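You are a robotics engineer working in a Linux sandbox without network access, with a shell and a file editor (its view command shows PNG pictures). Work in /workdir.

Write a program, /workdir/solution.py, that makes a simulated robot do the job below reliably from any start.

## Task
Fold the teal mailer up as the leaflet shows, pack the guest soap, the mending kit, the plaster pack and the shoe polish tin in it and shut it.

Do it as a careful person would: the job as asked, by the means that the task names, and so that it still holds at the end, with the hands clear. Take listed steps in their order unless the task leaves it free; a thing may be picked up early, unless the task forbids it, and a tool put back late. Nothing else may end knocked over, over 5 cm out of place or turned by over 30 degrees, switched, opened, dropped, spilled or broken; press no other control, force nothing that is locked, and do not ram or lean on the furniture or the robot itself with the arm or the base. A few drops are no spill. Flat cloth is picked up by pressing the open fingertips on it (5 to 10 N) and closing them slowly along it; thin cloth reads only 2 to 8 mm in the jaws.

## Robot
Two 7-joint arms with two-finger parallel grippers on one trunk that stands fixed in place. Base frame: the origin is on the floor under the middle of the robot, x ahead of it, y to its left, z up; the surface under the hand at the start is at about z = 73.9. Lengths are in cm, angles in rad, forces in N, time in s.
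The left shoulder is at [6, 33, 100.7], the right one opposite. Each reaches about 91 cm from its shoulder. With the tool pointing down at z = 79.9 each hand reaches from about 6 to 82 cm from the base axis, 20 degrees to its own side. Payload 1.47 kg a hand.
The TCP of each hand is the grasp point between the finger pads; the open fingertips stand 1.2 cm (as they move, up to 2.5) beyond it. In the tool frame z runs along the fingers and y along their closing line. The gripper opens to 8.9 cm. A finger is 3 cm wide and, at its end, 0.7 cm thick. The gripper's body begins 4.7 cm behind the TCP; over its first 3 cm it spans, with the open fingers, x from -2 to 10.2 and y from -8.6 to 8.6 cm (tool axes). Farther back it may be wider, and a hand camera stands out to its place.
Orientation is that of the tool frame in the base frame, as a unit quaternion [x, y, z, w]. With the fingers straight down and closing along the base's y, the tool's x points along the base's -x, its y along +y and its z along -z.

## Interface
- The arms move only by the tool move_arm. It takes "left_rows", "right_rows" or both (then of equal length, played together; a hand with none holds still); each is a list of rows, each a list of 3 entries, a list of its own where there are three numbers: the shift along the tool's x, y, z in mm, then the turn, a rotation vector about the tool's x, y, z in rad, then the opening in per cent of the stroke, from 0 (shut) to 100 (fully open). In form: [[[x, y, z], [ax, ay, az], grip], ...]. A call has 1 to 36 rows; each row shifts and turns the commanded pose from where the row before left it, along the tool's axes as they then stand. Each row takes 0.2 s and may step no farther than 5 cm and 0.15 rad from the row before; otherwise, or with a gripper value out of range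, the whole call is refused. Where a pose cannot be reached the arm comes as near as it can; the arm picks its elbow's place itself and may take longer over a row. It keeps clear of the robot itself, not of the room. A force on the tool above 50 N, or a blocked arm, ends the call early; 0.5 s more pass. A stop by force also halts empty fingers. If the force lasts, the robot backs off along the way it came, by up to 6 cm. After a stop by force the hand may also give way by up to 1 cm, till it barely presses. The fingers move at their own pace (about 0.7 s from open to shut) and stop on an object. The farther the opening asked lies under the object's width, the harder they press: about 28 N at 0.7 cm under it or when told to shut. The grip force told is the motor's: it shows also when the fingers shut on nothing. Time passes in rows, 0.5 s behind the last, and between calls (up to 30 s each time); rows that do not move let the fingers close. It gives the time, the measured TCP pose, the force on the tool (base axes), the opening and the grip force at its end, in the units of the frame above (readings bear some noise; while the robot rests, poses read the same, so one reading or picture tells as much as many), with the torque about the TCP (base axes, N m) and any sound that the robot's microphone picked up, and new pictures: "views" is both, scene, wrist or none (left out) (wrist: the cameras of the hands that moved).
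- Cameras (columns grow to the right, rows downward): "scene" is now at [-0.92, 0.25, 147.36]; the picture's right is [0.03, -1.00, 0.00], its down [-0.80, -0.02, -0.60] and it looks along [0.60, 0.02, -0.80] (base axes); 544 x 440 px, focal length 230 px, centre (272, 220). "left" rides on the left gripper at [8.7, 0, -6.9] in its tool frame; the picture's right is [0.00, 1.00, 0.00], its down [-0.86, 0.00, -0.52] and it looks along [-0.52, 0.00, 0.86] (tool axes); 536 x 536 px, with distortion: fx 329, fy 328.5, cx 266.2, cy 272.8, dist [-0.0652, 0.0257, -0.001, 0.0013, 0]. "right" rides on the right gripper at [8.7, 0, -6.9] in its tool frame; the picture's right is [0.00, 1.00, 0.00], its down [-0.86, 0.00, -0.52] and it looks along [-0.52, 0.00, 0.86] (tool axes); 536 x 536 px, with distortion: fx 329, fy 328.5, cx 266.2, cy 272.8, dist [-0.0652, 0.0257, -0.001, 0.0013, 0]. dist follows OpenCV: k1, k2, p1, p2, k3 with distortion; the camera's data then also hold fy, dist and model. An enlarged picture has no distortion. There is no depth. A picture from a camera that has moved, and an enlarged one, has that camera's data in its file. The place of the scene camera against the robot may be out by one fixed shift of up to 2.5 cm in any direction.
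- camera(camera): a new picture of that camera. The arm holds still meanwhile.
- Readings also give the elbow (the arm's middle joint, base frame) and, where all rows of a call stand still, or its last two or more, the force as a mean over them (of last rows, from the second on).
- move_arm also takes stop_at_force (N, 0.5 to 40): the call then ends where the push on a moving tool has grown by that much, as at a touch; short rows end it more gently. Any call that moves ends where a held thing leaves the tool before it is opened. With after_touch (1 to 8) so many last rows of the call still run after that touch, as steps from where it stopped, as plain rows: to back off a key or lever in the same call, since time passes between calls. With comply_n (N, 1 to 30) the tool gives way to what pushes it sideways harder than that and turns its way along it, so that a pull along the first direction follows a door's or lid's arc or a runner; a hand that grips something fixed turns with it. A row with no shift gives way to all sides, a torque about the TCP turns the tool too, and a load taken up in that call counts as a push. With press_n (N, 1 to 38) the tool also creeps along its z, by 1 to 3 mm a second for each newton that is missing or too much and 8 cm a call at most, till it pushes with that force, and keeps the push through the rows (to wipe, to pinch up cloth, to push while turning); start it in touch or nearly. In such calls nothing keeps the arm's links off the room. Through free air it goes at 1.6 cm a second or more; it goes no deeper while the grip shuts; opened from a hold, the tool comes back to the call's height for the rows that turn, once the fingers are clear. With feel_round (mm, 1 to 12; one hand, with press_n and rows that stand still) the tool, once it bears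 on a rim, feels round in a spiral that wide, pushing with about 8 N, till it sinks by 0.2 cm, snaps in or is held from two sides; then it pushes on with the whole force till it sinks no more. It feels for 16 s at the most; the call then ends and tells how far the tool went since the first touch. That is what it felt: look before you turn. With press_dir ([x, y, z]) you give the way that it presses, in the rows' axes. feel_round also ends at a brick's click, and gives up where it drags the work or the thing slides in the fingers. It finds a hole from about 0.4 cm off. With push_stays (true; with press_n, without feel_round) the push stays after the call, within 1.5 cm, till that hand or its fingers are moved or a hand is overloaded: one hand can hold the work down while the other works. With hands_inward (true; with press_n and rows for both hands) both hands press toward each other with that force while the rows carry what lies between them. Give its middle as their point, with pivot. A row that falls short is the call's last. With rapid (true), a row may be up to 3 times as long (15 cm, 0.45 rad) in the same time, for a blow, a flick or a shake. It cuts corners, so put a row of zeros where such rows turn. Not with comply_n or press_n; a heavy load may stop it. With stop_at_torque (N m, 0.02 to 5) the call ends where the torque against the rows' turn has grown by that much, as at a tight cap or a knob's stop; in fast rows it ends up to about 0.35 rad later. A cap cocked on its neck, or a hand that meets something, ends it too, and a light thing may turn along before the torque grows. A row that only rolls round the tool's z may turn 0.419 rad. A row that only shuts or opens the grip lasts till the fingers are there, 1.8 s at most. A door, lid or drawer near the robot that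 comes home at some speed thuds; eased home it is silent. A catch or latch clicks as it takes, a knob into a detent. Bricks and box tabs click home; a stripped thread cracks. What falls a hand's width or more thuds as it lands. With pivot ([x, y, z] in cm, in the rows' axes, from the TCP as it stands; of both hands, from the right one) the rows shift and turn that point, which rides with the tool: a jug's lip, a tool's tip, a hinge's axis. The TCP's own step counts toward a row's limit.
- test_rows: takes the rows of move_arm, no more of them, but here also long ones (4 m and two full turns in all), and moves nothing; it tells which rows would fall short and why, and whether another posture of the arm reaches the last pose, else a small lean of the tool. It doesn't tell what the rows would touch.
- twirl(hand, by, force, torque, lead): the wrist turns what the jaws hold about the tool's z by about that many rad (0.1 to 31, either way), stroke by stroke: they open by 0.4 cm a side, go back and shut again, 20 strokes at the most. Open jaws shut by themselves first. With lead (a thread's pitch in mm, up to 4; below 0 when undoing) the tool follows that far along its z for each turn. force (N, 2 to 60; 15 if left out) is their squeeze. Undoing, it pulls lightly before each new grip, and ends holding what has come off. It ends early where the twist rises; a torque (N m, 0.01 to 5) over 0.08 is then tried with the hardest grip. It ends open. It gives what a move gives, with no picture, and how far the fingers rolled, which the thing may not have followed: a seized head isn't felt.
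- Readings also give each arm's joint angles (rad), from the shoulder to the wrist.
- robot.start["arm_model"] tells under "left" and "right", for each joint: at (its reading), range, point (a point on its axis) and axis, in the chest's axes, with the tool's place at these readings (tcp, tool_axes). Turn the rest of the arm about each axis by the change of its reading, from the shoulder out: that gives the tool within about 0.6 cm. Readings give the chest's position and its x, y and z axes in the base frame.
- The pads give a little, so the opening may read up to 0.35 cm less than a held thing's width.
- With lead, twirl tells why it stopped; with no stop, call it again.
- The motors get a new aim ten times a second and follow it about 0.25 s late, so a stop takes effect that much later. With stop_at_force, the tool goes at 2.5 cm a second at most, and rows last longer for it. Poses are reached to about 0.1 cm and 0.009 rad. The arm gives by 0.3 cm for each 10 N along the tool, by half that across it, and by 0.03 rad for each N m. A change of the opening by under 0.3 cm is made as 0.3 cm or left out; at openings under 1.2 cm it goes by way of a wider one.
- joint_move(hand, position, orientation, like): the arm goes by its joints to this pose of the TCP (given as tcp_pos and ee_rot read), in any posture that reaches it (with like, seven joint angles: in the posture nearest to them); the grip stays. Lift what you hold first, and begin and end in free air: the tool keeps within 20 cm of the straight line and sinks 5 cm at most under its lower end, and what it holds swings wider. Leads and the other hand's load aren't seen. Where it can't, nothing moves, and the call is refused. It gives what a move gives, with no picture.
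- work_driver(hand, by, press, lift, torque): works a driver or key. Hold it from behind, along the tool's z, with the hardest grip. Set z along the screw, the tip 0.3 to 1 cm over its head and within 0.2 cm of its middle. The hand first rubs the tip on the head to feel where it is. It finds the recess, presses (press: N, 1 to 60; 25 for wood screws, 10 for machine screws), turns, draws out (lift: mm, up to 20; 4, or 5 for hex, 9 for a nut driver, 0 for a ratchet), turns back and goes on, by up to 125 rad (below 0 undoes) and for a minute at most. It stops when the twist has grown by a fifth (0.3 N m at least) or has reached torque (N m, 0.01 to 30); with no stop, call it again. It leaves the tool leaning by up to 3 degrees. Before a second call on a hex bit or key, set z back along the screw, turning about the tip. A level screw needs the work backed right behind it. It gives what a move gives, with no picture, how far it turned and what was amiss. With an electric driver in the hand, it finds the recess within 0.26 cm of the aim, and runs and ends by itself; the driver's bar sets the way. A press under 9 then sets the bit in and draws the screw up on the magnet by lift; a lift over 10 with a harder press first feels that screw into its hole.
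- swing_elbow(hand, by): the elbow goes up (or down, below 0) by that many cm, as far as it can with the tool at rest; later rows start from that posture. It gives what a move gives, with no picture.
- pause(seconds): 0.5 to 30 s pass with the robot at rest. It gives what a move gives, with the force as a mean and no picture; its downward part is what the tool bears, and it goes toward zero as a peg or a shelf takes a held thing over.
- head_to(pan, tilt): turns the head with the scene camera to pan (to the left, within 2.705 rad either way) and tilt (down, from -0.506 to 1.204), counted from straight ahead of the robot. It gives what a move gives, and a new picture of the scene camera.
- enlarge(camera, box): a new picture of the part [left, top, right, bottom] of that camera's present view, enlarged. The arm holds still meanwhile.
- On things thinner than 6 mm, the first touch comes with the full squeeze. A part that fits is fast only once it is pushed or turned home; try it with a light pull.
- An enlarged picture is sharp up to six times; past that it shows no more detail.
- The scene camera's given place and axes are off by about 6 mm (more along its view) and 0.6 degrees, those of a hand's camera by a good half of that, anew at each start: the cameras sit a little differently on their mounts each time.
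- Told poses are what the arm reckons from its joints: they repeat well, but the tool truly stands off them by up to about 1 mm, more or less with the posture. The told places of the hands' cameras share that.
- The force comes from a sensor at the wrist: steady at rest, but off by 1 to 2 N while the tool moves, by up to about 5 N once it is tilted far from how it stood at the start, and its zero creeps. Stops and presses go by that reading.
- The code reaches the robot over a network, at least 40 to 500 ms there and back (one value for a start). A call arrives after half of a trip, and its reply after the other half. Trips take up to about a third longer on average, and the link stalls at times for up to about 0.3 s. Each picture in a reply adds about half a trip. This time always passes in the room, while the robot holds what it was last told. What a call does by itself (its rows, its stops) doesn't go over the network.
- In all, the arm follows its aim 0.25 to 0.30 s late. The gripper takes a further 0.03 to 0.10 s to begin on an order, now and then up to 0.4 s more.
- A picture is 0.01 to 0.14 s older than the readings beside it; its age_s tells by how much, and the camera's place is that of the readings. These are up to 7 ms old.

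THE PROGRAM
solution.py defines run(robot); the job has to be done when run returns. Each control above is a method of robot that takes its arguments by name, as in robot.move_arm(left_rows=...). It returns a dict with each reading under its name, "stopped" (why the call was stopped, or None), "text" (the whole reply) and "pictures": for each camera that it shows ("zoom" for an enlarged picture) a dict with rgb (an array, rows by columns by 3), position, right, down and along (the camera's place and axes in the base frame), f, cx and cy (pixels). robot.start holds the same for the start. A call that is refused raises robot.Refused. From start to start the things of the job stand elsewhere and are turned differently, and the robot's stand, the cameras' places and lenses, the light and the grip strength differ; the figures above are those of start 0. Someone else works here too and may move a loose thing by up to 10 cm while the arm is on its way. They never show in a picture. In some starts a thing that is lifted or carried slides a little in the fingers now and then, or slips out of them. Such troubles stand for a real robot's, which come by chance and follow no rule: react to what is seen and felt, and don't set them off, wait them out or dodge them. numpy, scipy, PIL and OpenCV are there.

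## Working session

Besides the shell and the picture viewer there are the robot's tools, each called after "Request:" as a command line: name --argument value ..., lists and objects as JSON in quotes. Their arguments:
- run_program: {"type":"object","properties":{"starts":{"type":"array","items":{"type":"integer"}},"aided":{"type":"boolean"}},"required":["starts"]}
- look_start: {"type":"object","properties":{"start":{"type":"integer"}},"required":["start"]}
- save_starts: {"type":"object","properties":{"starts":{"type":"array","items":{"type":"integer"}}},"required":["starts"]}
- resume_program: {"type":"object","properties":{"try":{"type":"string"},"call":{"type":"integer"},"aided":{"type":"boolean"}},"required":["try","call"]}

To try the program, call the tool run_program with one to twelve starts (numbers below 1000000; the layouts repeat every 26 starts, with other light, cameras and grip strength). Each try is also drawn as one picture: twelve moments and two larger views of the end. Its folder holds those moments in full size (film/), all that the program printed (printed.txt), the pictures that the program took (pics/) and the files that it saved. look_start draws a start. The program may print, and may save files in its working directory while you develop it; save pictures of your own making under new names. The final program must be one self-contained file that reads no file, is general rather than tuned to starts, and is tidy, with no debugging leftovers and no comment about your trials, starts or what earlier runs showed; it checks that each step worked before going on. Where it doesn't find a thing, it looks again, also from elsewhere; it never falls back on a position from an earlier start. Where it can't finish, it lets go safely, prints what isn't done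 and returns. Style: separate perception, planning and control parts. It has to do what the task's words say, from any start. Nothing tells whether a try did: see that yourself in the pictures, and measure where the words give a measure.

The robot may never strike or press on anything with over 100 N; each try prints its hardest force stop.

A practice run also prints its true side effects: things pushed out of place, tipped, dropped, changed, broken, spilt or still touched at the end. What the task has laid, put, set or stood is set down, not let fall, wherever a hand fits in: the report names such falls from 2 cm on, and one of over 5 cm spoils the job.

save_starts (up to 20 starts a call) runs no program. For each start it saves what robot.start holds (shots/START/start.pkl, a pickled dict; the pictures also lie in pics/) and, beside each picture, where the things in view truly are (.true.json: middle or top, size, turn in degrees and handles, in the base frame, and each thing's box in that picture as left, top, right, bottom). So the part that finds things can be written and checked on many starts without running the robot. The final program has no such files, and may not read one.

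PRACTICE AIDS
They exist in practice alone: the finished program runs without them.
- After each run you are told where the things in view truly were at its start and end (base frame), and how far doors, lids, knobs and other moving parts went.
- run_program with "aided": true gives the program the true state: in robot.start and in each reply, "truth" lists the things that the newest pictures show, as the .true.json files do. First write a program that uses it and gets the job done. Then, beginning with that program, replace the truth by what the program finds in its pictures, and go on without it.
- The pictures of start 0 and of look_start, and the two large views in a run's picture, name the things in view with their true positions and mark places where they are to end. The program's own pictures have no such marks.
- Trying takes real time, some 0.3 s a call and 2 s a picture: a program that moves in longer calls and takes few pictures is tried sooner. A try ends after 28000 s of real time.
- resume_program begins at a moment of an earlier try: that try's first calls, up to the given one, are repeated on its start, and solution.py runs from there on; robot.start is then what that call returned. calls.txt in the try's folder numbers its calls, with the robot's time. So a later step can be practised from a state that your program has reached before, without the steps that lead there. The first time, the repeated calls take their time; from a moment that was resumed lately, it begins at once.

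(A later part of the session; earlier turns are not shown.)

```bash
cd /workdir && cat src/10_geometry.py
```

```text
"""Folds the teal mailer, packs four small goods in it and shuts it.

Lengths are in cm and angles in degrees unless a name says otherwise. The mailer's own frame has its
origin on the table under the middle of its floor, u toward the lid, v to the left and z up.
"""
import re
from contextlib import suppress
from dataclasses import dataclass, replace
from functools import partial
from itertools import product

import cv2
import numpy as np
from scipy import ndimage
from scipy.optimize import least_squares
from scipy.spatial.transform import Rotation

# ======================================================================================================
# Geometry: the mailer, the hands and frames on the table
# ======================================================================================================

LEFT, RIGHT = 1, -1
HAND = {LEFT: "left", RIGHT: "right"}
UP = np.array([0.0, 0.0, 1.0])
SHOULDER = {hand: np.array([6.0, 33.0 * hand, 100.7]) for hand in HAND}
CARD = 0.3


def vec(*values):
    return np.array(values, float)


def unit(v):
    return np.asarray(v, float) / np.linalg.norm(v)


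def turn(axis, degrees):
    return cv2.Rodrigues(np.asarray(axis, float) * np.radians(degrees))[0]


def bearing_of(v):
    return np.degrees(np.arctan2(v[1], v[0]))


def apart(a, b):
    """Distance on the level, between points or arrays of them."""
    return np.linalg.norm((np.asarray(a) - b)[..., :2], axis=-1)


def wrap(degrees, period=360.0):
    return (degrees + period / 2) % period - period / 2


@dataclass(frozen=True)
class Panel:
    """One stiff piece of the blank, as it lies flat: its crease and its outline in (u, v)."""
    parent: object
    crease: tuple
    axis: tuple
    outline: tuple


def _both_halves(half):
    return tuple(half) + tuple((u, -v) for u, v in reversed(half))


def _cut_pattern():
    panels = {
        "floor": Panel(None, (-5.4, 0), (0, -1), _both_halves([(-5.4, 9.58), (5.4, 9.58)])),
        "front": Panel("floor", (-5.4, 0), (0, 1), _both_halves(
            [(-10.45, 0.3), (-10.8, 0.85), (-11.45, 1.05), (-11.45, 9.24), (-5.4, 9.24)])),
        "back": Panel("floor", (5.4, 0), (0, -1), _both_halves([(5.4, 9.24), (11.52, 9.24)])),
        "lid": Panel("back", (11.52, 0), (0, -1), _both_halves([(11.52, 8.4), (21.96, 8.4)])),
        "tuck": Panel("lid", (21.96, 0), (0, -1), _both_halves(
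            [(21.96, 7.9), (25.2, 7.9), (26.2, 7.6), (27.0, 6.8), (27.35, 5.7)])),
    }
    ear = [(5.7, 9.24), (5.7, 13.6), (6.1, 14.05), (9.8, 14.05), (11.1, 11.65), (11.3, 9.24)]
    wing = [(11.75, 8.4), (11.9, 9.4), (12.5, 10.6), (13.6, 11.8), (16.1, 13.55), (19.5, 13.55), (21.25, 8.4)]
    for side in (LEFT, RIGHT):
        for name, parent, crease, outline in (
                ("front ear", "front", 9.24, [(-u, v) for u, v in reversed(ear)]),
                ("back ear", "back", 9.24, ear),
                ("wing", "lid", 8.4, wing),
                ("outer", "floor", 9.58, [(-5.55, 9.58), (-5.55, 15.68), (5.55, 15.68), (5.55, 9.58)]),
                ("top", ("outer", side), 15.68, [(-5.15, 15.68), (-5.15, 16.35), (5.15, 16.35), (5.15, 15.68)]),
                ("inner", ("top", side), 16.35, [(-5.15, 16.35), (-4.8, 22.05), (4.8, 22.05), (5.15, 16.35)])):
            points = tuple((u, side * v) for u, v in outline[::side])
            panels[name, side] = Panel(parent, (0, side * crease), (side, 0), points)
    return panels


def along(outline, step=0.4):
    """Points that follow a closed outline, and its outward normal at each."""
    corners = np.array(outline, float)
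    sense = np.sign(cv2.contourArea(corners.astype(np.float32), oriented=True))
    points, normals = [], []
    for start, end in zip(corners, np.roll(corners, -1, axis=0)):
        count = int(np.linalg.norm(end - start) / step) + 1
        points += [start + (end - start) * (index + 0.5) / count for index in range(count)]
        normals += [unit((end - start)[::-1] * (1, -1)) * sense] * count
    return np.array(points), np.array(normals)


PANELS = _cut_pattern()
RIMS = {name: along(panel.outline) for name, panel in PANELS.items()}


def panel_frames(folds):
    """Rotation and shift that take each panel from the flat blank to where these crease angles put it."""
    frames = {None: (np.eye(3), np.zeros(3))}
    for name, panel in PANELS.items():
        rot, shift = frames[panel.parent]
        bend = turn((*panel.axis, 0), folds.get(name, 0.0))
        crease = vec(*panel.crease, CARD / 2)
        frames[name] = rot @ bend, shift + rot @ (crease - bend @ crease)
    del frames[None]
    return frames


@dataclass(frozen=True)
class Pose:
    """A hand: the point midway between its fingertips, its tool axes and its opening."""
    tip: np.ndarray
    rot: np.ndarray
    width: float = 0.0

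    @property
    def tcp(self):
        return self.tip - self.rot[:, 2] * finger_reach(self.width)

    @property
    def lowest(self):
        """The height of the lowest corner of the shut fingertips."""
        return self.tip[2] + np.min(SHUT_TIP @ self.rot[2])

    def shifted(self, by):
        return replace(self, tip=self.tip + by)

    def backed(self, by):
        return self.shifted(-self.rot[:, 2] * by)

    def opened(self, width):
        return replace(self, width=width)

    def turned(self, about, axis, degrees):
        rot = turn(axis, degrees)
        return replace(self, tip=about + rot @ (self.tip - about), rot=rot @ self.rot)


def finger_reach(width):
    """How far the fingertips stand beyond the TCP; they swing on 5.5 cm links."""
    return np.sqrt(5.5 ** 2 - (width / 2 - 0.89) ** 2) - 3.0


def attitude(lean_x, lean_y, heading):
    """Tool axes with the wrist leaning so far toward x and y, and the camera on the side of the heading."""
    return turn((-lean_y, lean_x, 0), 1.0) @ turn(UP, heading) @ np.diag([1.0, -1.0, -1.0])


def lean_and_heading(pose, hand):
    """The reverse of attitude, with the heading inside the span that this hand's wrist can roll through."""
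    back = -pose.rot[:, 2]
    lean = back[:2] / max(np.hypot(*back[:2]), 1e-9) * np.degrees(np.arccos(np.clip(back[2], -1, 1)))
    camera = turn((-lean[1], lean[0], 0), -1.0) @ pose.rot[:, 0]
    middle = bearing_of(pose.tip - SHOULDER[hand]) - 15.0 * hand
    return vec(*lean, middle + wrap(bearing_of(camera) - middle))


def wrist_joint(pose, toward):
    """It lies behind the tool and beside its axis, on the side where the arm comes from."""
    axis = pose.rot[:, 2]
    inward = toward - pose.tcp
    return pose.tcp - 24.7 * axis + 7.6 * unit(inward - axis * (inward @ axis))


def stretch(pose, hand):
    return np.linalg.norm(wrist_joint(pose, SHOULDER[hand]) - SHOULDER[hand])


def hand_boxes(width):
    """Boxes in the tool frame that enclose a hand: its camera first, then its body, links and fingers."""
    half, tip = width / 2, finger_reach(width)
    boxes = [((3.7, 10.8), (-1.6, 1.6), (-13.0, -6.2)), ((-3.9, 3.9), (-5.1, 5.1), (-32.0, -4.7)),
             ((-6.2, -3.7), (-1.8, 1.8), (-13.0, -8.3))]
    for side in (1, -1):
        for thick, reach, rise, length in ((1.8, min(half + 5.4, 8.8), 5.4, 3), (1.8, half + 3, 4, 2), (1.6, half + 1.4, 0, 4)):
            boxes.append(((-thick, thick), sorted((side * half * (rise == 0), side * reach)), (tip - rise - length, tip - rise)))
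    return np.array(boxes)


def hand_hulls(pose):
    return [np.array(list(product(*box))) @ pose.rot.T + pose.tcp for box in hand_boxes(pose.width) + (-0.15, 0.15)]


def forearm_hulls(pose, elbow):
    ball = 6.5 * np.array([unit(way) for way in product((-1, 0, 1), repeat=3) if any(way)])
    return [middle + ball for middle in np.linspace(wrist_joint(pose, elbow), elbow, 7)]


def hand_meets(pose, points):
    """Whether any of the points lies in the hand, or in its way as it comes along its axis."""
    local, boxes = ((points - pose.tcp) @ pose.rot)[:, None], hand_boxes(pose.width)
    return bool(np.any(np.all((local < boxes[..., 1]) & (local > boxes[..., 0] - (0, 0, 8)), axis=-1)))


SHUT_TIP = np.array([(a * x, b * y, z) for x, y, z in ((1.5, 0.65, 0.0), (0.6, 1.3, -0.85))
                     for a in (1, -1) for b in (1, -1)])


@dataclass(frozen=True)
class Site:
    """A frame on the table. With side = RIGHT it is mirrored, so that v counts outward on that side."""
    origin: np.ndarray
    yaw: float
    side: int = LEFT

    def on(self, side):
        return replace(self, side=side)

    def direction(self, u, v, z):
        return turn(UP, self.yaw) @ vec(u, self.side * v, z)

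    def point(self, u, v, z):
        return self.origin + self.direction(u, v, z)

    def local(self, point):
        return (np.asarray(point) - self.origin) @ turn(UP, self.yaw) * (1, self.side, 1)

    def rot(self, aim):
        lean_u, lean_v, heading = aim
        return turn(UP, self.yaw) @ attitude(lean_u, self.side * lean_v, self.side * heading)

    def pose(self, at, aim, width=0.0):
        return Pose(self.point(*at), self.rot(aim), width)

    def against(self, panel, spot, folds, aim, gap=0.0, inside=False):
        """Shut fingertips that touch a panel's outside (or inside) at a spot of the flat blank."""
        rot, shift = panel_frames(folds)[panel]
        yaw = turn(UP, self.yaw)
        point = self.origin + yaw @ (rot @ vec(spot[0], self.side * spot[1], CARD * inside) + shift)
        normal = yaw @ rot[:, 2] * (1 if inside else -1)
        tool = self.rot(aim)
        return Pose(point + normal * (gap - np.min(SHUT_TIP @ tool.T @ normal)), tool)

    def pinching(self, panel, spot, folds, bearing, camera):
        """Jaws shut on a panel, with their tips at a spot of the flat blank.

        The wrist lies in the panel's plane, at a bearing from u toward v as the blank lies flat; the camera is
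        a quarter turn further on (1) or back (-1).
        """
        rot, shift = panel_frames(folds)[panel]
        yaw = turn(UP, self.yaw)
        point = self.origin + yaw @ (rot @ vec(spot[0], self.side * spot[1], CARD / 2) + shift)
        wrist, lens = (yaw @ rot @ turn(UP, self.side * angle)[:, 0] for angle in (bearing, bearing + 90 * camera))
        return Pose(point, np.column_stack([lens, np.cross(lens, wrist), -wrist]))


@dataclass(frozen=True)
class Mailer:
    """Where the mailer lies and how far each crease is folded."""
    site: Site
    folds: dict

    @property
    def walled(self):
        return all(self.folds.get(("outer", side), 0) > 80 for side in HAND)

    def moved(self, x, y, yaw):
        return replace(self, site=Site(self.site.origin + vec(x, y, 0), self.site.yaw + yaw))

    def refolded(self, changes):
        return replace(self, folds={**self.folds, **changes})

    def frames(self):
        yaw = turn(UP, self.site.yaw)
        return {name: (yaw @ rot, self.site.origin + yaw @ shift)
                for name, (rot, shift) in panel_frames(self.folds).items()}

    def faces(self, eye=UP * 1000):
        """The outline of each panel on the side that is turned to the eye."""
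        return [np.insert(PANELS[name].outline, 2, CARD * ((eye - shift) @ rot[:, 2] > 0), axis=1) @ rot.T + shift
                for name, (rot, shift) in self.frames().items()]

    def cloud(self):
        """Points all over the card."""
        rings = [(np.insert(RIMS[name][0] * part + RIMS[name][0].mean(axis=0) * (1 - part), 2, CARD / 2, axis=1), frame)
                 for name, frame in self.frames().items() for part in (1.0, 0.65, 0.3)]
        return np.vstack([ring @ rot.T + shift for ring, (rot, shift) in rings])


@dataclass(frozen=True)
class Place(Site):
    """The frame under a good, with u along it. After a fall the good may stand on its narrow side."""
    standing: bool = False


@dataclass(frozen=True)
class Good:
    """A thing to pack: its size, its colours with the least share of each, and the least sharpness of its edges."""
    name: str
    length: float
    breadth: float
    height: float
    colours: tuple
    sharpness: float = 0.3

    @property
    def round(self):
        return self.length == self.breadth

    def rims(self, place):
        """Points round the good's two broad faces, and the outward normal of its side at each."""
        u, v = self.length / 2, self.breadth / 2
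        corners = [(u * np.cos(angle), v * np.sin(angle)) for angle in np.radians(range(0, 360, 15))]
        rim, outward = (np.insert(part, 2, 0, axis=1)
                        for part in along(corners if self.round else [(u, v), (-u, v), (-u, -v), (u, -v)], 0.3))
        rot = turn(UP, place.yaw) @ turn((1, 0, 0), 90 * place.standing)
        middle = place.origin + UP * (v if place.standing else self.height / 2)
        return middle + np.array([rim + UP * self.height * half for half in (-0.5, 0.5)]) @ rot.T, outward @ rot.T

    def cloud(self, place):
        rims = self.rims(place)[0]
        return np.vstack([np.vstack(rims * part + rims.mean(axis=1, keepdims=True) * (1 - part)) for part in (1.1, 0.7, 0.3)])


# Colours are ranges of how much pinker, yellower and lighter than the table's wood something is.
WOOD = (-0.16, 0.12), (-0.1, 0.22), (-0.8, 0.45)
PINK = (0.23, 0.9), (-0.6, -0.1), (-1.0, 0.6)
YELLOW = (-2.0, -0.25), (0.25, 2.0), (-1.0, 0.6)
WHITE = (0.0, 0.23), (-0.6, -0.1), (-0.6, 0.9)
RED = (0.23, 2.0), (-0.6, 0.2), (-1.5, 0.6)
BLACK = (-0.4, 0.4), (-0.6, 0.3), (-4.0, -0.65)
GLARE = (0.0, 0.4), (-0.7, -0.1), (-1.0, 0.9)
SOAP = Good("guest soap", 5.6, 3.8, 1.8, ((PINK, 0.4),))
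KIT = Good("mending kit", 6.2, 4.0, 1.7, ((YELLOW, 0.4),))
PLASTERS = Good("plaster pack", 6.4, 3.6, 1.7, ((WHITE, 0.3), (RED, 0.012)))
TIN = Good("shoe polish tin", 4.8, 4.8, 1.7, ((BLACK, 0.17), (GLARE, 0.0)), 0.48)
GOODS = SOAP, KIT, PLASTERS, TIN
```

```bash
cd /workdir && cat src/25_table.py; cat dev/t; cat dev/build.py
```

```text
def tones_in(rgb):
    """How pink, yellow and light each pixel is. Red that is burnt out hides some of the pink."""
    red, green, blue = np.moveaxis(np.log(cv2.GaussianBlur(rgb.astype(np.float32), (0, 0), 0.7) + 12), -1, 0)
    burnt = (rgb[..., 0] > 247) * np.clip(2 * (blue - green), 0, 0.1)
    return np.dstack([red + blue - 2 * green + burnt, green - blue, green])


def wood_tone(views, around):
    """The tone that one camera gives to the table round a point."""
    ring = [around + turn(UP, angle)[:, 0] * 30 for angle in range(0, 360, 20)]
    tones = np.vstack([tones_in(view.rgb)[fill(view.rgb.shape, [view.project(ring)]) & ~teal_in(view.rgb)
                                          & ~view.hidden()] for view in views])
    return np.median(tones[tones[:, 1] >= np.percentile(tones[:, 1], 35)], axis=0)


def coloured(view, wood, colour):
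    low, high = np.transpose(colour)
    tones = tones_in(view.rgb) - wood[view.camera]
    return np.all((tones > low) & (tones < high), axis=-1) & ~teal_in(view.rgb) & ~view.hidden()


class Edges:
    """How sharply the colour changes across lines in a view; the border of a given patch counts as such a change."""

    def __init__(self, view, blur, *patch):
        image = cv2.GaussianBlur(np.dstack([np.log(view.rgb + 25.0), *patch]).astype(np.float32), (0, 0), blur)
        across, down = (cv2.Sobel(image, -1, *way, scale=blur / 3.2) for way in ((1, 0), (0, 1)))
        self.view = view
        self.tensor = [np.sum(part, axis=-1) for part in (across * across, across * down, down * down)]

    def strength(self, points, tangents):
        line = self.view.project(points + 0.1 * tangents) - self.view.project(points)
        x, y = np.moveaxis(line / (np.linalg.norm(line, axis=-1, keepdims=True) + 1e-9), -1, 0)
        xx, xy, yy = (self.view.sample(part, points) for part in self.tensor)
        return np.sqrt(np.maximum(xx * y * y - 2 * xy * x * y + yy * x * x, 0))


def flap_angle(view, mailer, flap):
    """How far a flap is folded, from the cut edges that it turns to the camera."""
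    edges = Edges(view, max(0.8, 0.15 * view.scale(mailer.site.origin)))
    panel, (rim, outward) = PANELS[flap], RIMS[flap]
    free = np.abs((rim - panel.crease) @ panel.axis[::-1]) > 1.0
    sharpness = {}
    for angle in range(-30, 136, 3):
        rot, shift = mailer.refolded({flap: angle}).frames()[flap]
        points, normals = np.insert(rim, 2, CARD / 2, axis=1) @ rot.T + shift, outward @ rot[:, :2].T
        weights = free * np.maximum(normals @ unit(view.position - points[0]), 0)
        sharpness[angle] = np.sqrt(edges.strength(points, np.cross(rot[:, 2], normals))) @ weights / (weights.sum() + 1)
    return max(sharpness, key=sharpness.get)


def patches(view, own, ground, around, radius):
    """The middles of the best few patches of a good's size that are ringed by ground, best first."""
    plan = Plan(around, radius + 6, 0.4)
    reach = np.linalg.norm(Plan(np.zeros(3), 6, plan.cell).points(), axis=-1)
    core, ring = ((part / part.sum()).astype(np.float32) for part in (reach < 2.3, (reach > 4.2) & (reach < 6)))
    points = plan.points()
    score = (cv2.filter2D(plan.share(view, own), -1, core - 2 * ring) * (apart(points, around) < radius)
             * cv2.filter2D(plan.share(view, ground), -1, ring) ** 2)
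    while score.max() > 0.25:
        best = points[np.unravel_index(score.argmax(), score.shape)]
        score[apart(points, best) < 4] = 0
        yield best


def past_edge(view, edge):
    """The pixels that look past the table's front edge."""
    normal = view.axes @ np.cross(edge.direction(0, 1, 0), edge.origin - view.position)
    pixels = np.dstack(np.indices(view.rgb.shape[:2])[::-1])
    return (pixels - view.centre) / view.focal @ normal[:2] + normal[2] > 0


def find_good(view, wood, edge, good, around, radius, alone=True):
    """The places within the radius of a point at which the view shows this good, on open ground if alone."""
    floor = past_edge(view, edge)
    ground = coloured(view, wood, WOOD) | teal_in(view.rgb) | floor | (not alone)
    masks = [coloured(view, wood, colour) & ~floor for colour, _ in good.colours]
    for own in np.logical_or.accumulate(masks):
        for middle in patches(view, own, ground, around + UP * 1.4, radius):
            rated = []
            for standing, credit in ((False, 1.0), (True, 0.6 if view.camera == "scene" else 0.9)):
                place, sharpness = fit_good(view, masks, good, Place(vec(*middle[:2], around[2]), 0.0, standing=standing))
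                overlap = likeness(view, masks, good, place)
                if overlap > 0.45 and sharpness > good.sharpness:
                    rated.append((credit * overlap * sharpness, place))
            if rated:
                yield max(rated, key=lambda entry: entry[0])[1]


def likeness(view, masks, good, place):
    """How well the good's supposed silhouette and the pixels of its colours round there agree, from 0 to 1."""
    corners = view.project(np.vstack(good.rims(place)[0])).astype(np.float32)
    supposed, own = fill(view.rgb.shape, [cv2.convexHull(corners)]), np.any(masks, axis=0)
    nearby = (depth_in(~supposed) < 2.0 * view.scale(place.origin)) & ~view.hidden()
    if any(np.sum(mask & supposed) < share * np.sum(supposed & nearby) for mask, (_, share) in zip(masks, good.colours)):
        return 0.0
    return np.sum(supposed & own) / max(np.sum((supposed | own) & nearby), 1)


def fit_good(view, masks, good, place):
    """The place near this one at which the good's edges lie best on edges in the picture, and how sharp those are."""
    to_eye, scale = unit(view.position - place.origin), view.scale(place.origin)
    own = without_gaps(np.any(masks, axis=0), max(1, round(0.2 * scale)))
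    for step, turns, *patch in ((0.2, np.arange(-90, 90, 6.0), own), (0.05, np.arange(-6, 6.1, 1.0))):
        edges = Edges(view, max(0.8, 0.7 * step * scale), *patch)
        shifts = Plan(np.zeros(3), 6 * step, step).points().reshape(-1, 1, 3)
        tried = []
        for yaw in place.yaw + (turns[:1] if good.round and not place.standing else turns):
            rims, outward = good.rims(replace(place, yaw=yaw))
            far, near = sorted(rims, key=lambda rim: rim[0] @ to_eye)
            side_seen = 0.5 * np.clip(4 * outward @ to_eye, 0, 1)
            score = sum(np.sqrt(edges.strength(rim + shifts, np.cross(near - far, outward))) @ weights
                        for rim, weights in ((near, 1 - side_seen), (far, side_seen))) / len(near)
            tried.append((score.max(), replace(place, origin=place.origin + shifts[score.argmax(), 0], yaw=yaw)))
        sharpness, place = max(tried, key=lambda entry: entry[0])
    return place, sharpness


def bare_table(views, wood, plan):
    return np.any([plan.share(view, coloured(view, wood, WOOD)) > 0.5 for view in views], axis=0)


def front_edge(views, wood, around):
    """A frame on the table's front edge with u across the table: the line along which the wood's yellow sets in."""
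    plan, rise = Plan(around, 60, 0.25), 0
    for view in views:
        yellow = plan.share(view, tones_in(view.rgb)[..., 1])
        slope = np.array([ndimage.gaussian_filter(yellow, 2, order=order) for order in ((1, 0), (0, 1))])
        in_sight = depth_in(plan.share(view, ~view.hidden() & ~teal_in(view.rgb)) > 0.99) > 5
        by_wood = depth_in(~bare_table([view], wood, plan)) < 3
        rise = rise + slope / np.maximum(np.hypot(*slope), 0.03) * (in_sight & by_wood)
    grid = np.array(np.meshgrid(np.arange(-48, 4, plan.cell), np.arange(-40, 41, 1.0), indexing="ij"))
    best = (12.0, None)
    for yaw in range(-70, 71):
        rot = turn(UP, yaw)[:2, :2]
        cells = (np.tensordot(rot, grid, 1) + plan.half) / plan.cell
        score = ndimage.map_coordinates(np.tensordot(rot[:, 0], rise, 1), cells, order=1).sum(axis=1)
        if score.max() > best[0]:
            best = score.max(), Site(Site(around, yaw).point(grid[0, score.argmax(), 0], 0, 0), yaw)
    return best[1]


@dataclass(frozen=True)
class Room:
    """For each cell of a plan, how far it is from the table's rim and from what stands on the table."""
    plan: Plan
    clearance: np.ndarray


def map_room(views, wood, blank, places):
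    """The room on the table where the blank lies; the blank and the goods at these places count as room."""
    plan = Plan(blank.site.point(4, 0, 0), 80, 0.5)
    movable = [apart(plan.points(), place.origin) < 6 for place in places] + [plan.cover(blank.faces())]
    top = without_gaps(bare_table(views, wood, plan) | np.any(movable, axis=0), 2)
    pieces = ndimage.label(depth_in(top) > 8)[0]
    return Room(plan, depth_in(top) * plan.cell * (pieces == pieces[len(top) // 2, len(top) // 2]))
#!/bin/bash
# dev/t RUN steps [field] : compact trace
/workdir/dev/tr.sh "$@" | sed -E 's/ s[0-9]+ (move|join|fit)/ /; s/ t[0-9]+ / /; s/F-?[01],-?[01],-?[01]w/w/g; s/:1([0-9]{3})/:\1/; s/ [lr](BE|FE|OUT|IN|TOP)=(8[7-9]|9[0-2])//g; s/ [lr]w0.00//g; s/the commanded.*//' | cut -c1-170
"""python3 dev/build.py final | dev [last=N] [from=RUNDIR:STEP] [ex=file]"""
import sys,glob,pickle,zlib,base64,py_compile
o=dict(a.split('=') for a in sys.argv[2:]); s=''.join(open(f).read() for f in sorted(glob.glob('/workdir/src/*.py')))
if sys.argv[1]=='dev':
    s+=open('/workdir/dev/devlib.py').read()
    if 'last' in o: s+=f"LAST = {o['last']}\n"
    if 'from' in o:
        d,k=o['from'].split(':'); st=pickle.load(open(f'/workdir/runs/{d}/dev.pkl','rb'))[0][int(k)]
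        s+=f"RESUME = {base64.b64encode(zlib.compress(pickle.dumps(st)))!r}\n"; print('resume',d,'call',st[1])
    if 'ex' in o: s+=open(o['ex']).read()
open('/workdir/solution.py','w').write(s); py_compile.compile('/workdir/solution.py',doraise=True); print(s.count('\n'),'lines')
```

```bash
cd /workdir && grep -n "OOR\|Setback" runs/046_start8/trace.txt | cut -c1-420 | head -12; echo; dev/t 046_start8 2 2 | head -24 | cut -c1-260; echo; grep -n "OOR\|Setback" runs/046_start14/trace.txt | cut -c1-420
```

```text
68:56 s2 move fold_front_wall:1610 t118 lF-4,4,30w0.00 rF-3,-1,5w0.00 M[42.8,-0.6,74.3]y6t0 F=82 right hand OOR: row 14 (row 14: the arm would meet the robot's body; short by 0.8 cm and 0.017 rad) ## [-0.3,0.6,0.9,2.4,0.4,0.1,0.1][45.46,2.63,76.61]g23 [-0.4,-1.6,1.7,2.6,1.6,0.8,0.1][34.61,-3.51,81.69]g22 ## gu[56.5,38.1,75.1]y114t0 me[64.5,49.6,75.0]y153t0 pl[50.8,-35.9,75.0]y-97t0 sh[61.2,-31.0,75.0]y168t0
74:62 s2 move _withdraw:1462 t131 lF0,0,0w1.20 rF1,-1,2w1.20 M[44.5,-0.4,74.3]y8t0  right hand OOR: row 5 (row 5: joint 2, 4 at its end (1 is at the shoulder); short by 2.7 cm and 0.0 rad) ## [-2.0,0.4,1.9,2.5,0.3,0.7,-0.2][44.61,28.11,87.26]g0 [2.0,-2.0,-0.8,3.2,-1.6,2.2,1.5][28.93,-20.53,91.38]g0 ## gu[56.5,38.1,75.1]y114t0 me[64.5,49.6,75.0]y153t0 pl[50.8,-35.9,75.0]y-97t0 sh[61.2,-31.0,75.0]y168t0
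75:63 s2 swin rest:1454 t133 lF0,0,0w1.20 rF0,-1,2w1.20 M[44.5,-0.4,74.3]y8t0  right hand OOR: row 1 ## [-2.0,0.4,1.9,2.5,0.3,0.7,-0.2][44.61,28.12,87.26]g0 [1.9,-1.9,-0.8,3.2,-1.5,2.0,1.5][28.94,-20.52,91.38]g0 ## gu[56.5,38.1,75.1]y114t0 me[64.5,49.6,75.0]y153t0 pl[50.8,-35.9,75.0]y-97t0 sh[61.2,-31.0,75.0]y168t0
87:71 s2 move fold_front_wall:1610 t155 lF-6,5,30w0.00 rF-1,-1,3w0.00 M[44.8,-0.5,74.3]y8t0 F=85 right hand OOR: row 14 (row 14: the arm would meet the robot's body; short by 1.1 cm and 0.017 rad) ## [-0.3,0.6,0.8,2.4,0.3,0.1,0.2][47.31,2.77,76.61]g21 [-0.4,-2.0,1.7,2.6,1.8,1.1,0.0][36.46,-3.83,81.39]g22 ## gu[56.5,38.1,75.1]y114t0 me[64.5,49.6,75.0]y153t0 pl[50.8,-35.9,75.0]y-97t0 sh[61.2,-31.0,75.0]y168t0
93:77 s2 move _withdraw:1462 t167 lF0,0,0w1.20 rF0,0,2w1.20 M[46.5,-0.1,74.3]y9t0 F=42 right hand OOR: row 5 (row 5: joint 4 at its end (1 is at the shoulder); short by 3.4 cm and 0.0 rad) ## [-1.9,0.3,1.8,2.5,0.3,0.7,-0.2][46.36,28.22,87.21]g0 [1.4,-1.5,-0.7,3.2,-1.4,1.4,1.4][30.75,-19.87,91.01]g0 ## gu[56.5,38.1,75.1]y114t0 me[64.5,49.6,75.0]y153t0 pl[50.8,-35.9,75.0]y-97t0 sh[61.2,-31.0,75.0]y168t0
94:78 s2 swin rest:1454 t168 lF1,0,0w1.20 rF1,-1,2w1.20 M[46.5,-0.1,74.3]y9t0 F=42 right hand OOR: row 1 ## [-1.9,0.3,1.8,2.5,0.3,0.7,-0.2][46.36,28.22,87.21]g0 [1.4,-1.5,-0.7,3.2,-1.4,1.4,1.4][30.77,-19.9,91.01]g0 ## gu[56.5,38.1,75.1]y114t0 me[64.5,49.6,75.0]y153t0 pl[50.8,-35.9,75.0]y-97t0 sh[61.2,-31.0,75.0]y168t0
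112:92 s2 move _withdraw:1462 t202 lF1,0,0w1.20 rF1,-1,3w1.20 M[46.7,-0.1,74.3]y9t0 F=42 right hand OOR: row 3 (row 3: joint 4 at its end (1 is at the shoulder); short by 0.8 cm and 0.0 rad) ## [-1.7,0.3,1.6,2.4,0.3,0.7,-0.2][48.86,28.15,88.32]g0 [0.9,-0.6,-0.1,3.2,-1.5,0.5,2.1][26.78,-15.39,82.45]g0 ## gu[56.5,38.1,75.1]y114t0 me[64.5,49.6,75.0]y153t0 pl[50.8,-35.9,75.0]y-97t0 sh[61.2,-31.0,75.0]y168t0
113:93 s2 move rest:1454 t203 lF0,0,0w1.08 rF1,-1,3w1.13 M[46.7,-0.1,74.3]y9t0 F=42 right hand OOR: row 1 (row 1: the arm would meet the robot's body; short by 3.8 cm and 0.087 rad) ## [-1.8,0.3,1.7,2.4,0.3,0.8,-0.2][48.96,28.66,89.28]g0 [1.1,-0.6,-0.2,3.2,-1.5,0.6,2.0][26.96,-15.46,82.56]g0 ## gu[56.5,38.1,75.1]y114t0 me[64.5,49.6,75.0]y153t0 pl[50.8,-35.9,75.0]y-97t0 sh[61.2,-31.0,75.0]y168t0
117:95 s2 move rest:1454 t205 lF0,0,0w0.00 rF1,-1,3w0.00 M[46.7,-0.1,74.3]y9t0 F=42 right hand OOR: row 1 (row 1: the arm would meet the robot's body; short by 3.8 cm and 0.087 rad) ## [-1.8,0.3,1.7,2.4,0.3,0.8,-0.2][48.97,28.7,89.38]g22 [1.2,-0.7,-0.4,3.2,-1.6,0.7,2.0][27.22,-15.61,82.63]g22 ## gu[56.5,38.1,75.1]y114t0 me[64.5,49.6,75.0]y153t0 pl[50.8,-35.9,75.0]y-97t0 sh[61.2,-31.0,75.0]y168t0
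121:99 s2 move _release:1594 t211 lF1,0,0w1.20 rF1,-1,2w1.20 M[46.7,-0.1,74.3]y9t0 F=42 right hand OOR: row 3 (row 3: joint 4 at its end (1 is at the shoulder); short by 1.0 cm and 0.0 rad) ## [-2.2,0.5,2.0,2.2,0.1,1.1,-0.0][47.99,34.57,100.99]g0 [1.2,-0.7,-0.4,3.2,-1.6,0.7,2.0][27.22,-15.61,82.63]g0 ## gu[56.5,38.1,75.1]y114t0 me[64.5,49.6,75.0]y153t0 pl[50.8,-35.9,75.0]y-97t0 sh[61.2,-31.0,75.0]y168t0
122:100 s2 move _release:1597 t212 lF1,0,0w1.20 rF1,-1,2w1.20 M[46.7,-0.1,74.3]y9t0 F=42 right hand OOR: row 1 (row 1: joint 4 at its end (1 is at the shoulder); short by 3.0 cm and 0.0 rad) ## [-2.2,0.5,2.0,2.2,0.1,1.1,-0.0][47.99,34.57,100.99]g0 [1.2,-0.7,-0.4,3.2,-1.6,0.7,2.0][27.22,-15.61,82.63]g0 ## gu[56.5,38.1,75.1]y114t0 me[64.5,49.6,75.0]y153t0 pl[50.8,-35.9,75.0]y-97t0 sh[61.2,-31.0,75.0]y168t0
123:101 s2 move rest:1454 t213 lF0,0,0w1.03 rF1,-1,2w1.08 M[46.7,-0.1,74.3]y9t0 F=42 right hand OOR: row 1 (row 1: the arm would meet the robot's body; short by 4.0 cm and 0.087 rad) ## [-2.1,0.5,2.0,2.2,0.1,1.1,-0.0][48.11,34.02,99.81]g0 [1.2,-0.7,-0.4,3.2,-1.6,0.7,2.0][27.21,-15.62,82.63]g0 ## gu[56.5,38.1,75.1]y114t0 me[64.5,49.6,75.0]y153t0 pl[50.8,-35.9,75.0]y-97t0 sh[61.2,-31.0,75.0]y168t0

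53 fold_front_wall:605 [-0.3,0.5,0.9,2.4,0.4,0.1,0.1][44.97,2.75,77.07]g22 [-0.1,-1.6,2.1,2.7,1.7,0.7,0.4][27.97,-4.19,73.88]g21
54 fold_front_wall:608 [-0.3,0.6,0.9,2.4,0.4,0.1,0.1][45.12,2.71,76.62]g22 [-0.1,-1.6,2.1,2.7,1.7,0.7,0.4][27.93,-4.18,73.91]g21
55 m1.00 
56 fold_front_wall:610 [-0.3,0.6,0.9,2.4,0.4,0.1,0.1][45.46,2.63,76.61]g23 [-0.4,-1.6,1.7,2.6,1.6,0.8,0.1][34.61,-3.51,81.69]g22
57 _release:594 [-0.4,0.5,0.9,2.4,0.4,0.1,0.1][44.94,3.7,77.07]g0 [-0.4,-1.6,1.7,2.6,1.6,0.8,0.1][34.72,-3.55,81.41]g22
58 _release:597 [-0.8,0.3,1.2,2.5,0.5,0.3,0.0][44.6,7.29,83.07]g0 [-0.4,-1.6,1.7,2.6,1.6,0.8,0.1][34.67,-3.52,81.37]g21
59 _withdraw:462 [-2.0,0.4,1.9,2.5,0.3,0.7,-0.2][44.63,28.1,87.26]g0 [-0.4,-1.6,1.7,2.6,1.6,0.8,0.1][34.67,-3.53,81.37]g21
60 _release:594 [-2.0,0.4,1.9,2.5,0.3,0.7,-0.2][44.62,28.09,87.26]g0 [-0.3,-1.6,1.7,2.7,1.6,0.9,0.1][33.34,-3.67,82.97]g0
61 _release:597 [-2.0,0.4,1.9,2.5,0.3,0.7,-0.2][44.61,28.08,87.27]g0 [-0.1,-1.6,1.5,2.7,1.3,1.0,0.3][28.86,-3.75,88.38]g0
62 _withdraw:462 [-2.0,0.4,1.9,2.5,0.3,0.7,-0.2][44.61,28.11,87.26]g0 [2.0,-2.0,-0.8,3.2,-1.6,2.2,1.5][28.93,-20.53,91.38]g0
63 rest:454 [-2.0,0.4,1.9,2.5,0.3,0.7,-0.2][44.61,28.12,87.26]g0 [1.9,-1.9,-0.8,3.2,-1.5,2.0,1.5][28.94,-20.52,91.38]g0
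64 rest:454 [-2.0,0.2,2.0,2.1,-0.2,1.1,-0.5][50.54,33.02,96.93]g22 [1.8,-1.5,-1.1,1.9,-1.3,2.0,0.0][50.65,-44.1,98.08]g22
65 rest:458 [-1.2,-0.1,0.9,2.0,0.1,1.1,-0.9][50.66,44.15,98.11]g22 [1.8,-1.5,-1.1,1.9,-1.3,2.0,0.0][50.65,-44.09,98.08]g22
66 rest:458 [-1.2,-0.1,0.9,2.0,0.1,1.1,-0.9][50.61,44.13,98.13]g22 [-1.1,-0.1,0.8,2.0,0.0,1.1,-0.9][50.63,-44.16,98.18]g21
67 m0.80 
67 m1.00 
67 m1.00 
68 fold_front_wall:605 [-0.3,0.6,0.9,2.4,0.3,0.1,0.2][47.16,2.84,77.06]g21 [-0.3,-1.3,2.1,2.6,1.8,0.4,0.1][30.09,-4.73,73.75]g22
69 fold_front_wall:608 [-0.3,0.6,0.8,2.4,0.3,0.1,0.2][47.21,2.79,76.61]g21 [-0.3,-1.3,2.1,2.6,1.8,0.4,0.1][30.05,-4.72,73.78]g22
70 m1.00 
71 fold_front_wall:610 [-0.3,0.6,0.8,2.4,0.3,0.1,0.2][47.31,2.77,76.61]g21 [-0.4,-2.0,1.7,2.6,1.8,1.1,0.0][36.46,-3.83,81.39]g22
72 _release:594 [-0.4,0.6,0.9,2.4,0.3,0.1,0.2][46.99,3.85,76.99]g0 [-0.4,-2.0,1.7,2.6,1.8,1.1,0.0][36.55,-3.87,81.27]g22
73 _release:597 [-0.7,0.4,1.2,2.4,0.4,0.3,0.1][46.51,7.4,83.07]g0 [-0.4,-2.0,1.7,2.6,1.8,1.1,0.0][36.53,-3.84,81.28]g22
74 _withdraw:462 [-1.9,0.3,1.8,2.5,0.3,0.7,-0.2][46.36,28.24,87.21]g0 [-0.4,-2.0,1.7,2.6,1.8,1.1,0.0][36.53,-3.84,81.28]g22

1:1 s0 swin survey:1319 t2 lF0,0,0w8.89 rF0,0,0w8.89 M[54.3,11.4,74.5]y-20t0  left hand OOR: row 1 ## [0.6,-0.5,-0.3,2.2,-0.2,1.5,-2.8][37.79,26.65,108.47]g0 [0.1,0.2,0.4,1.6,-0.1,1.4,-2.6][52.65,-7.88,104.78]g0 ## gu[73.2,31.2,75.3]y35t0 me[54.6,44.6,75.2]y15t0 pl[52.2,-26.8,75.2]y42t0 sh[60.2,-14.2,75.2]y-165t0
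68:56 s2 move fold_front_wall:1610 t113 lF-6,6,30w0.00 rF-3,1,-2w0.00 M[45.9,-0.1,74.5]y1t0 F=68 right hand OOR: row 12 (row 12: the arm would meet the robot's body; short by 1.0 cm and 0.017 rad) ## [-0.3,0.6,0.8,2.2,0.3,0.2,0.1][49.16,2.48,76.81]g22 [-0.4,-1.9,1.7,2.6,1.7,1.1,0.2][35.47,-2.66,80.71]g22 ## gu[73.2,31.2,75.3]y35t0 me[54.6,44.6,75.2]y15t0 pl[52.1,-36.1,75.2]y43t0 sh[66.6,-29.0,75.2]y-165t0
74:62 s2 move _withdraw:1462 t130 lF0,1,0w1.22 rF-1,1,0w1.22 M[48.0,0.3,74.6]y5t0  right hand OOR: row 6 (row 6: joint 4 at its end (1 is at the shoulder); short by 3.1 cm and 0.0 rad) ## [-1.1,0.1,1.0,2.3,0.6,0.9,-0.5][48.64,28.19,87.27]g0 [1.6,-1.5,-0.7,3.2,-1.4,1.6,1.6][29.57,-20.18,90.38]g0 ## gu[73.2,31.2,75.3]y35t0 me[54.6,44.6,75.2]y15t0 pl[52.1,-36.1,75.2]y43t0 sh[66.6,-29.0,75.2]y-165t0
75:63 s2 swin rest:1454 t131 lF0,1,0w1.22 rF0,1,0w1.22 M[48.0,0.3,74.6]y5t0  right hand OOR: row 1 ## [-1.1,0.1,1.0,2.3,0.6,0.9,-0.5][48.64,28.18,87.27]g0 [1.6,-1.5,-0.7,3.2,-1.4,1.6,1.6][29.61,-20.21,90.43]g0 ## gu[73.2,31.2,75.3]y35t0 me[54.6,44.6,75.2]y15t0 pl[52.1,-36.1,75.2]y43t0 sh[66.6,-29.0,75.2]y-165t0
```

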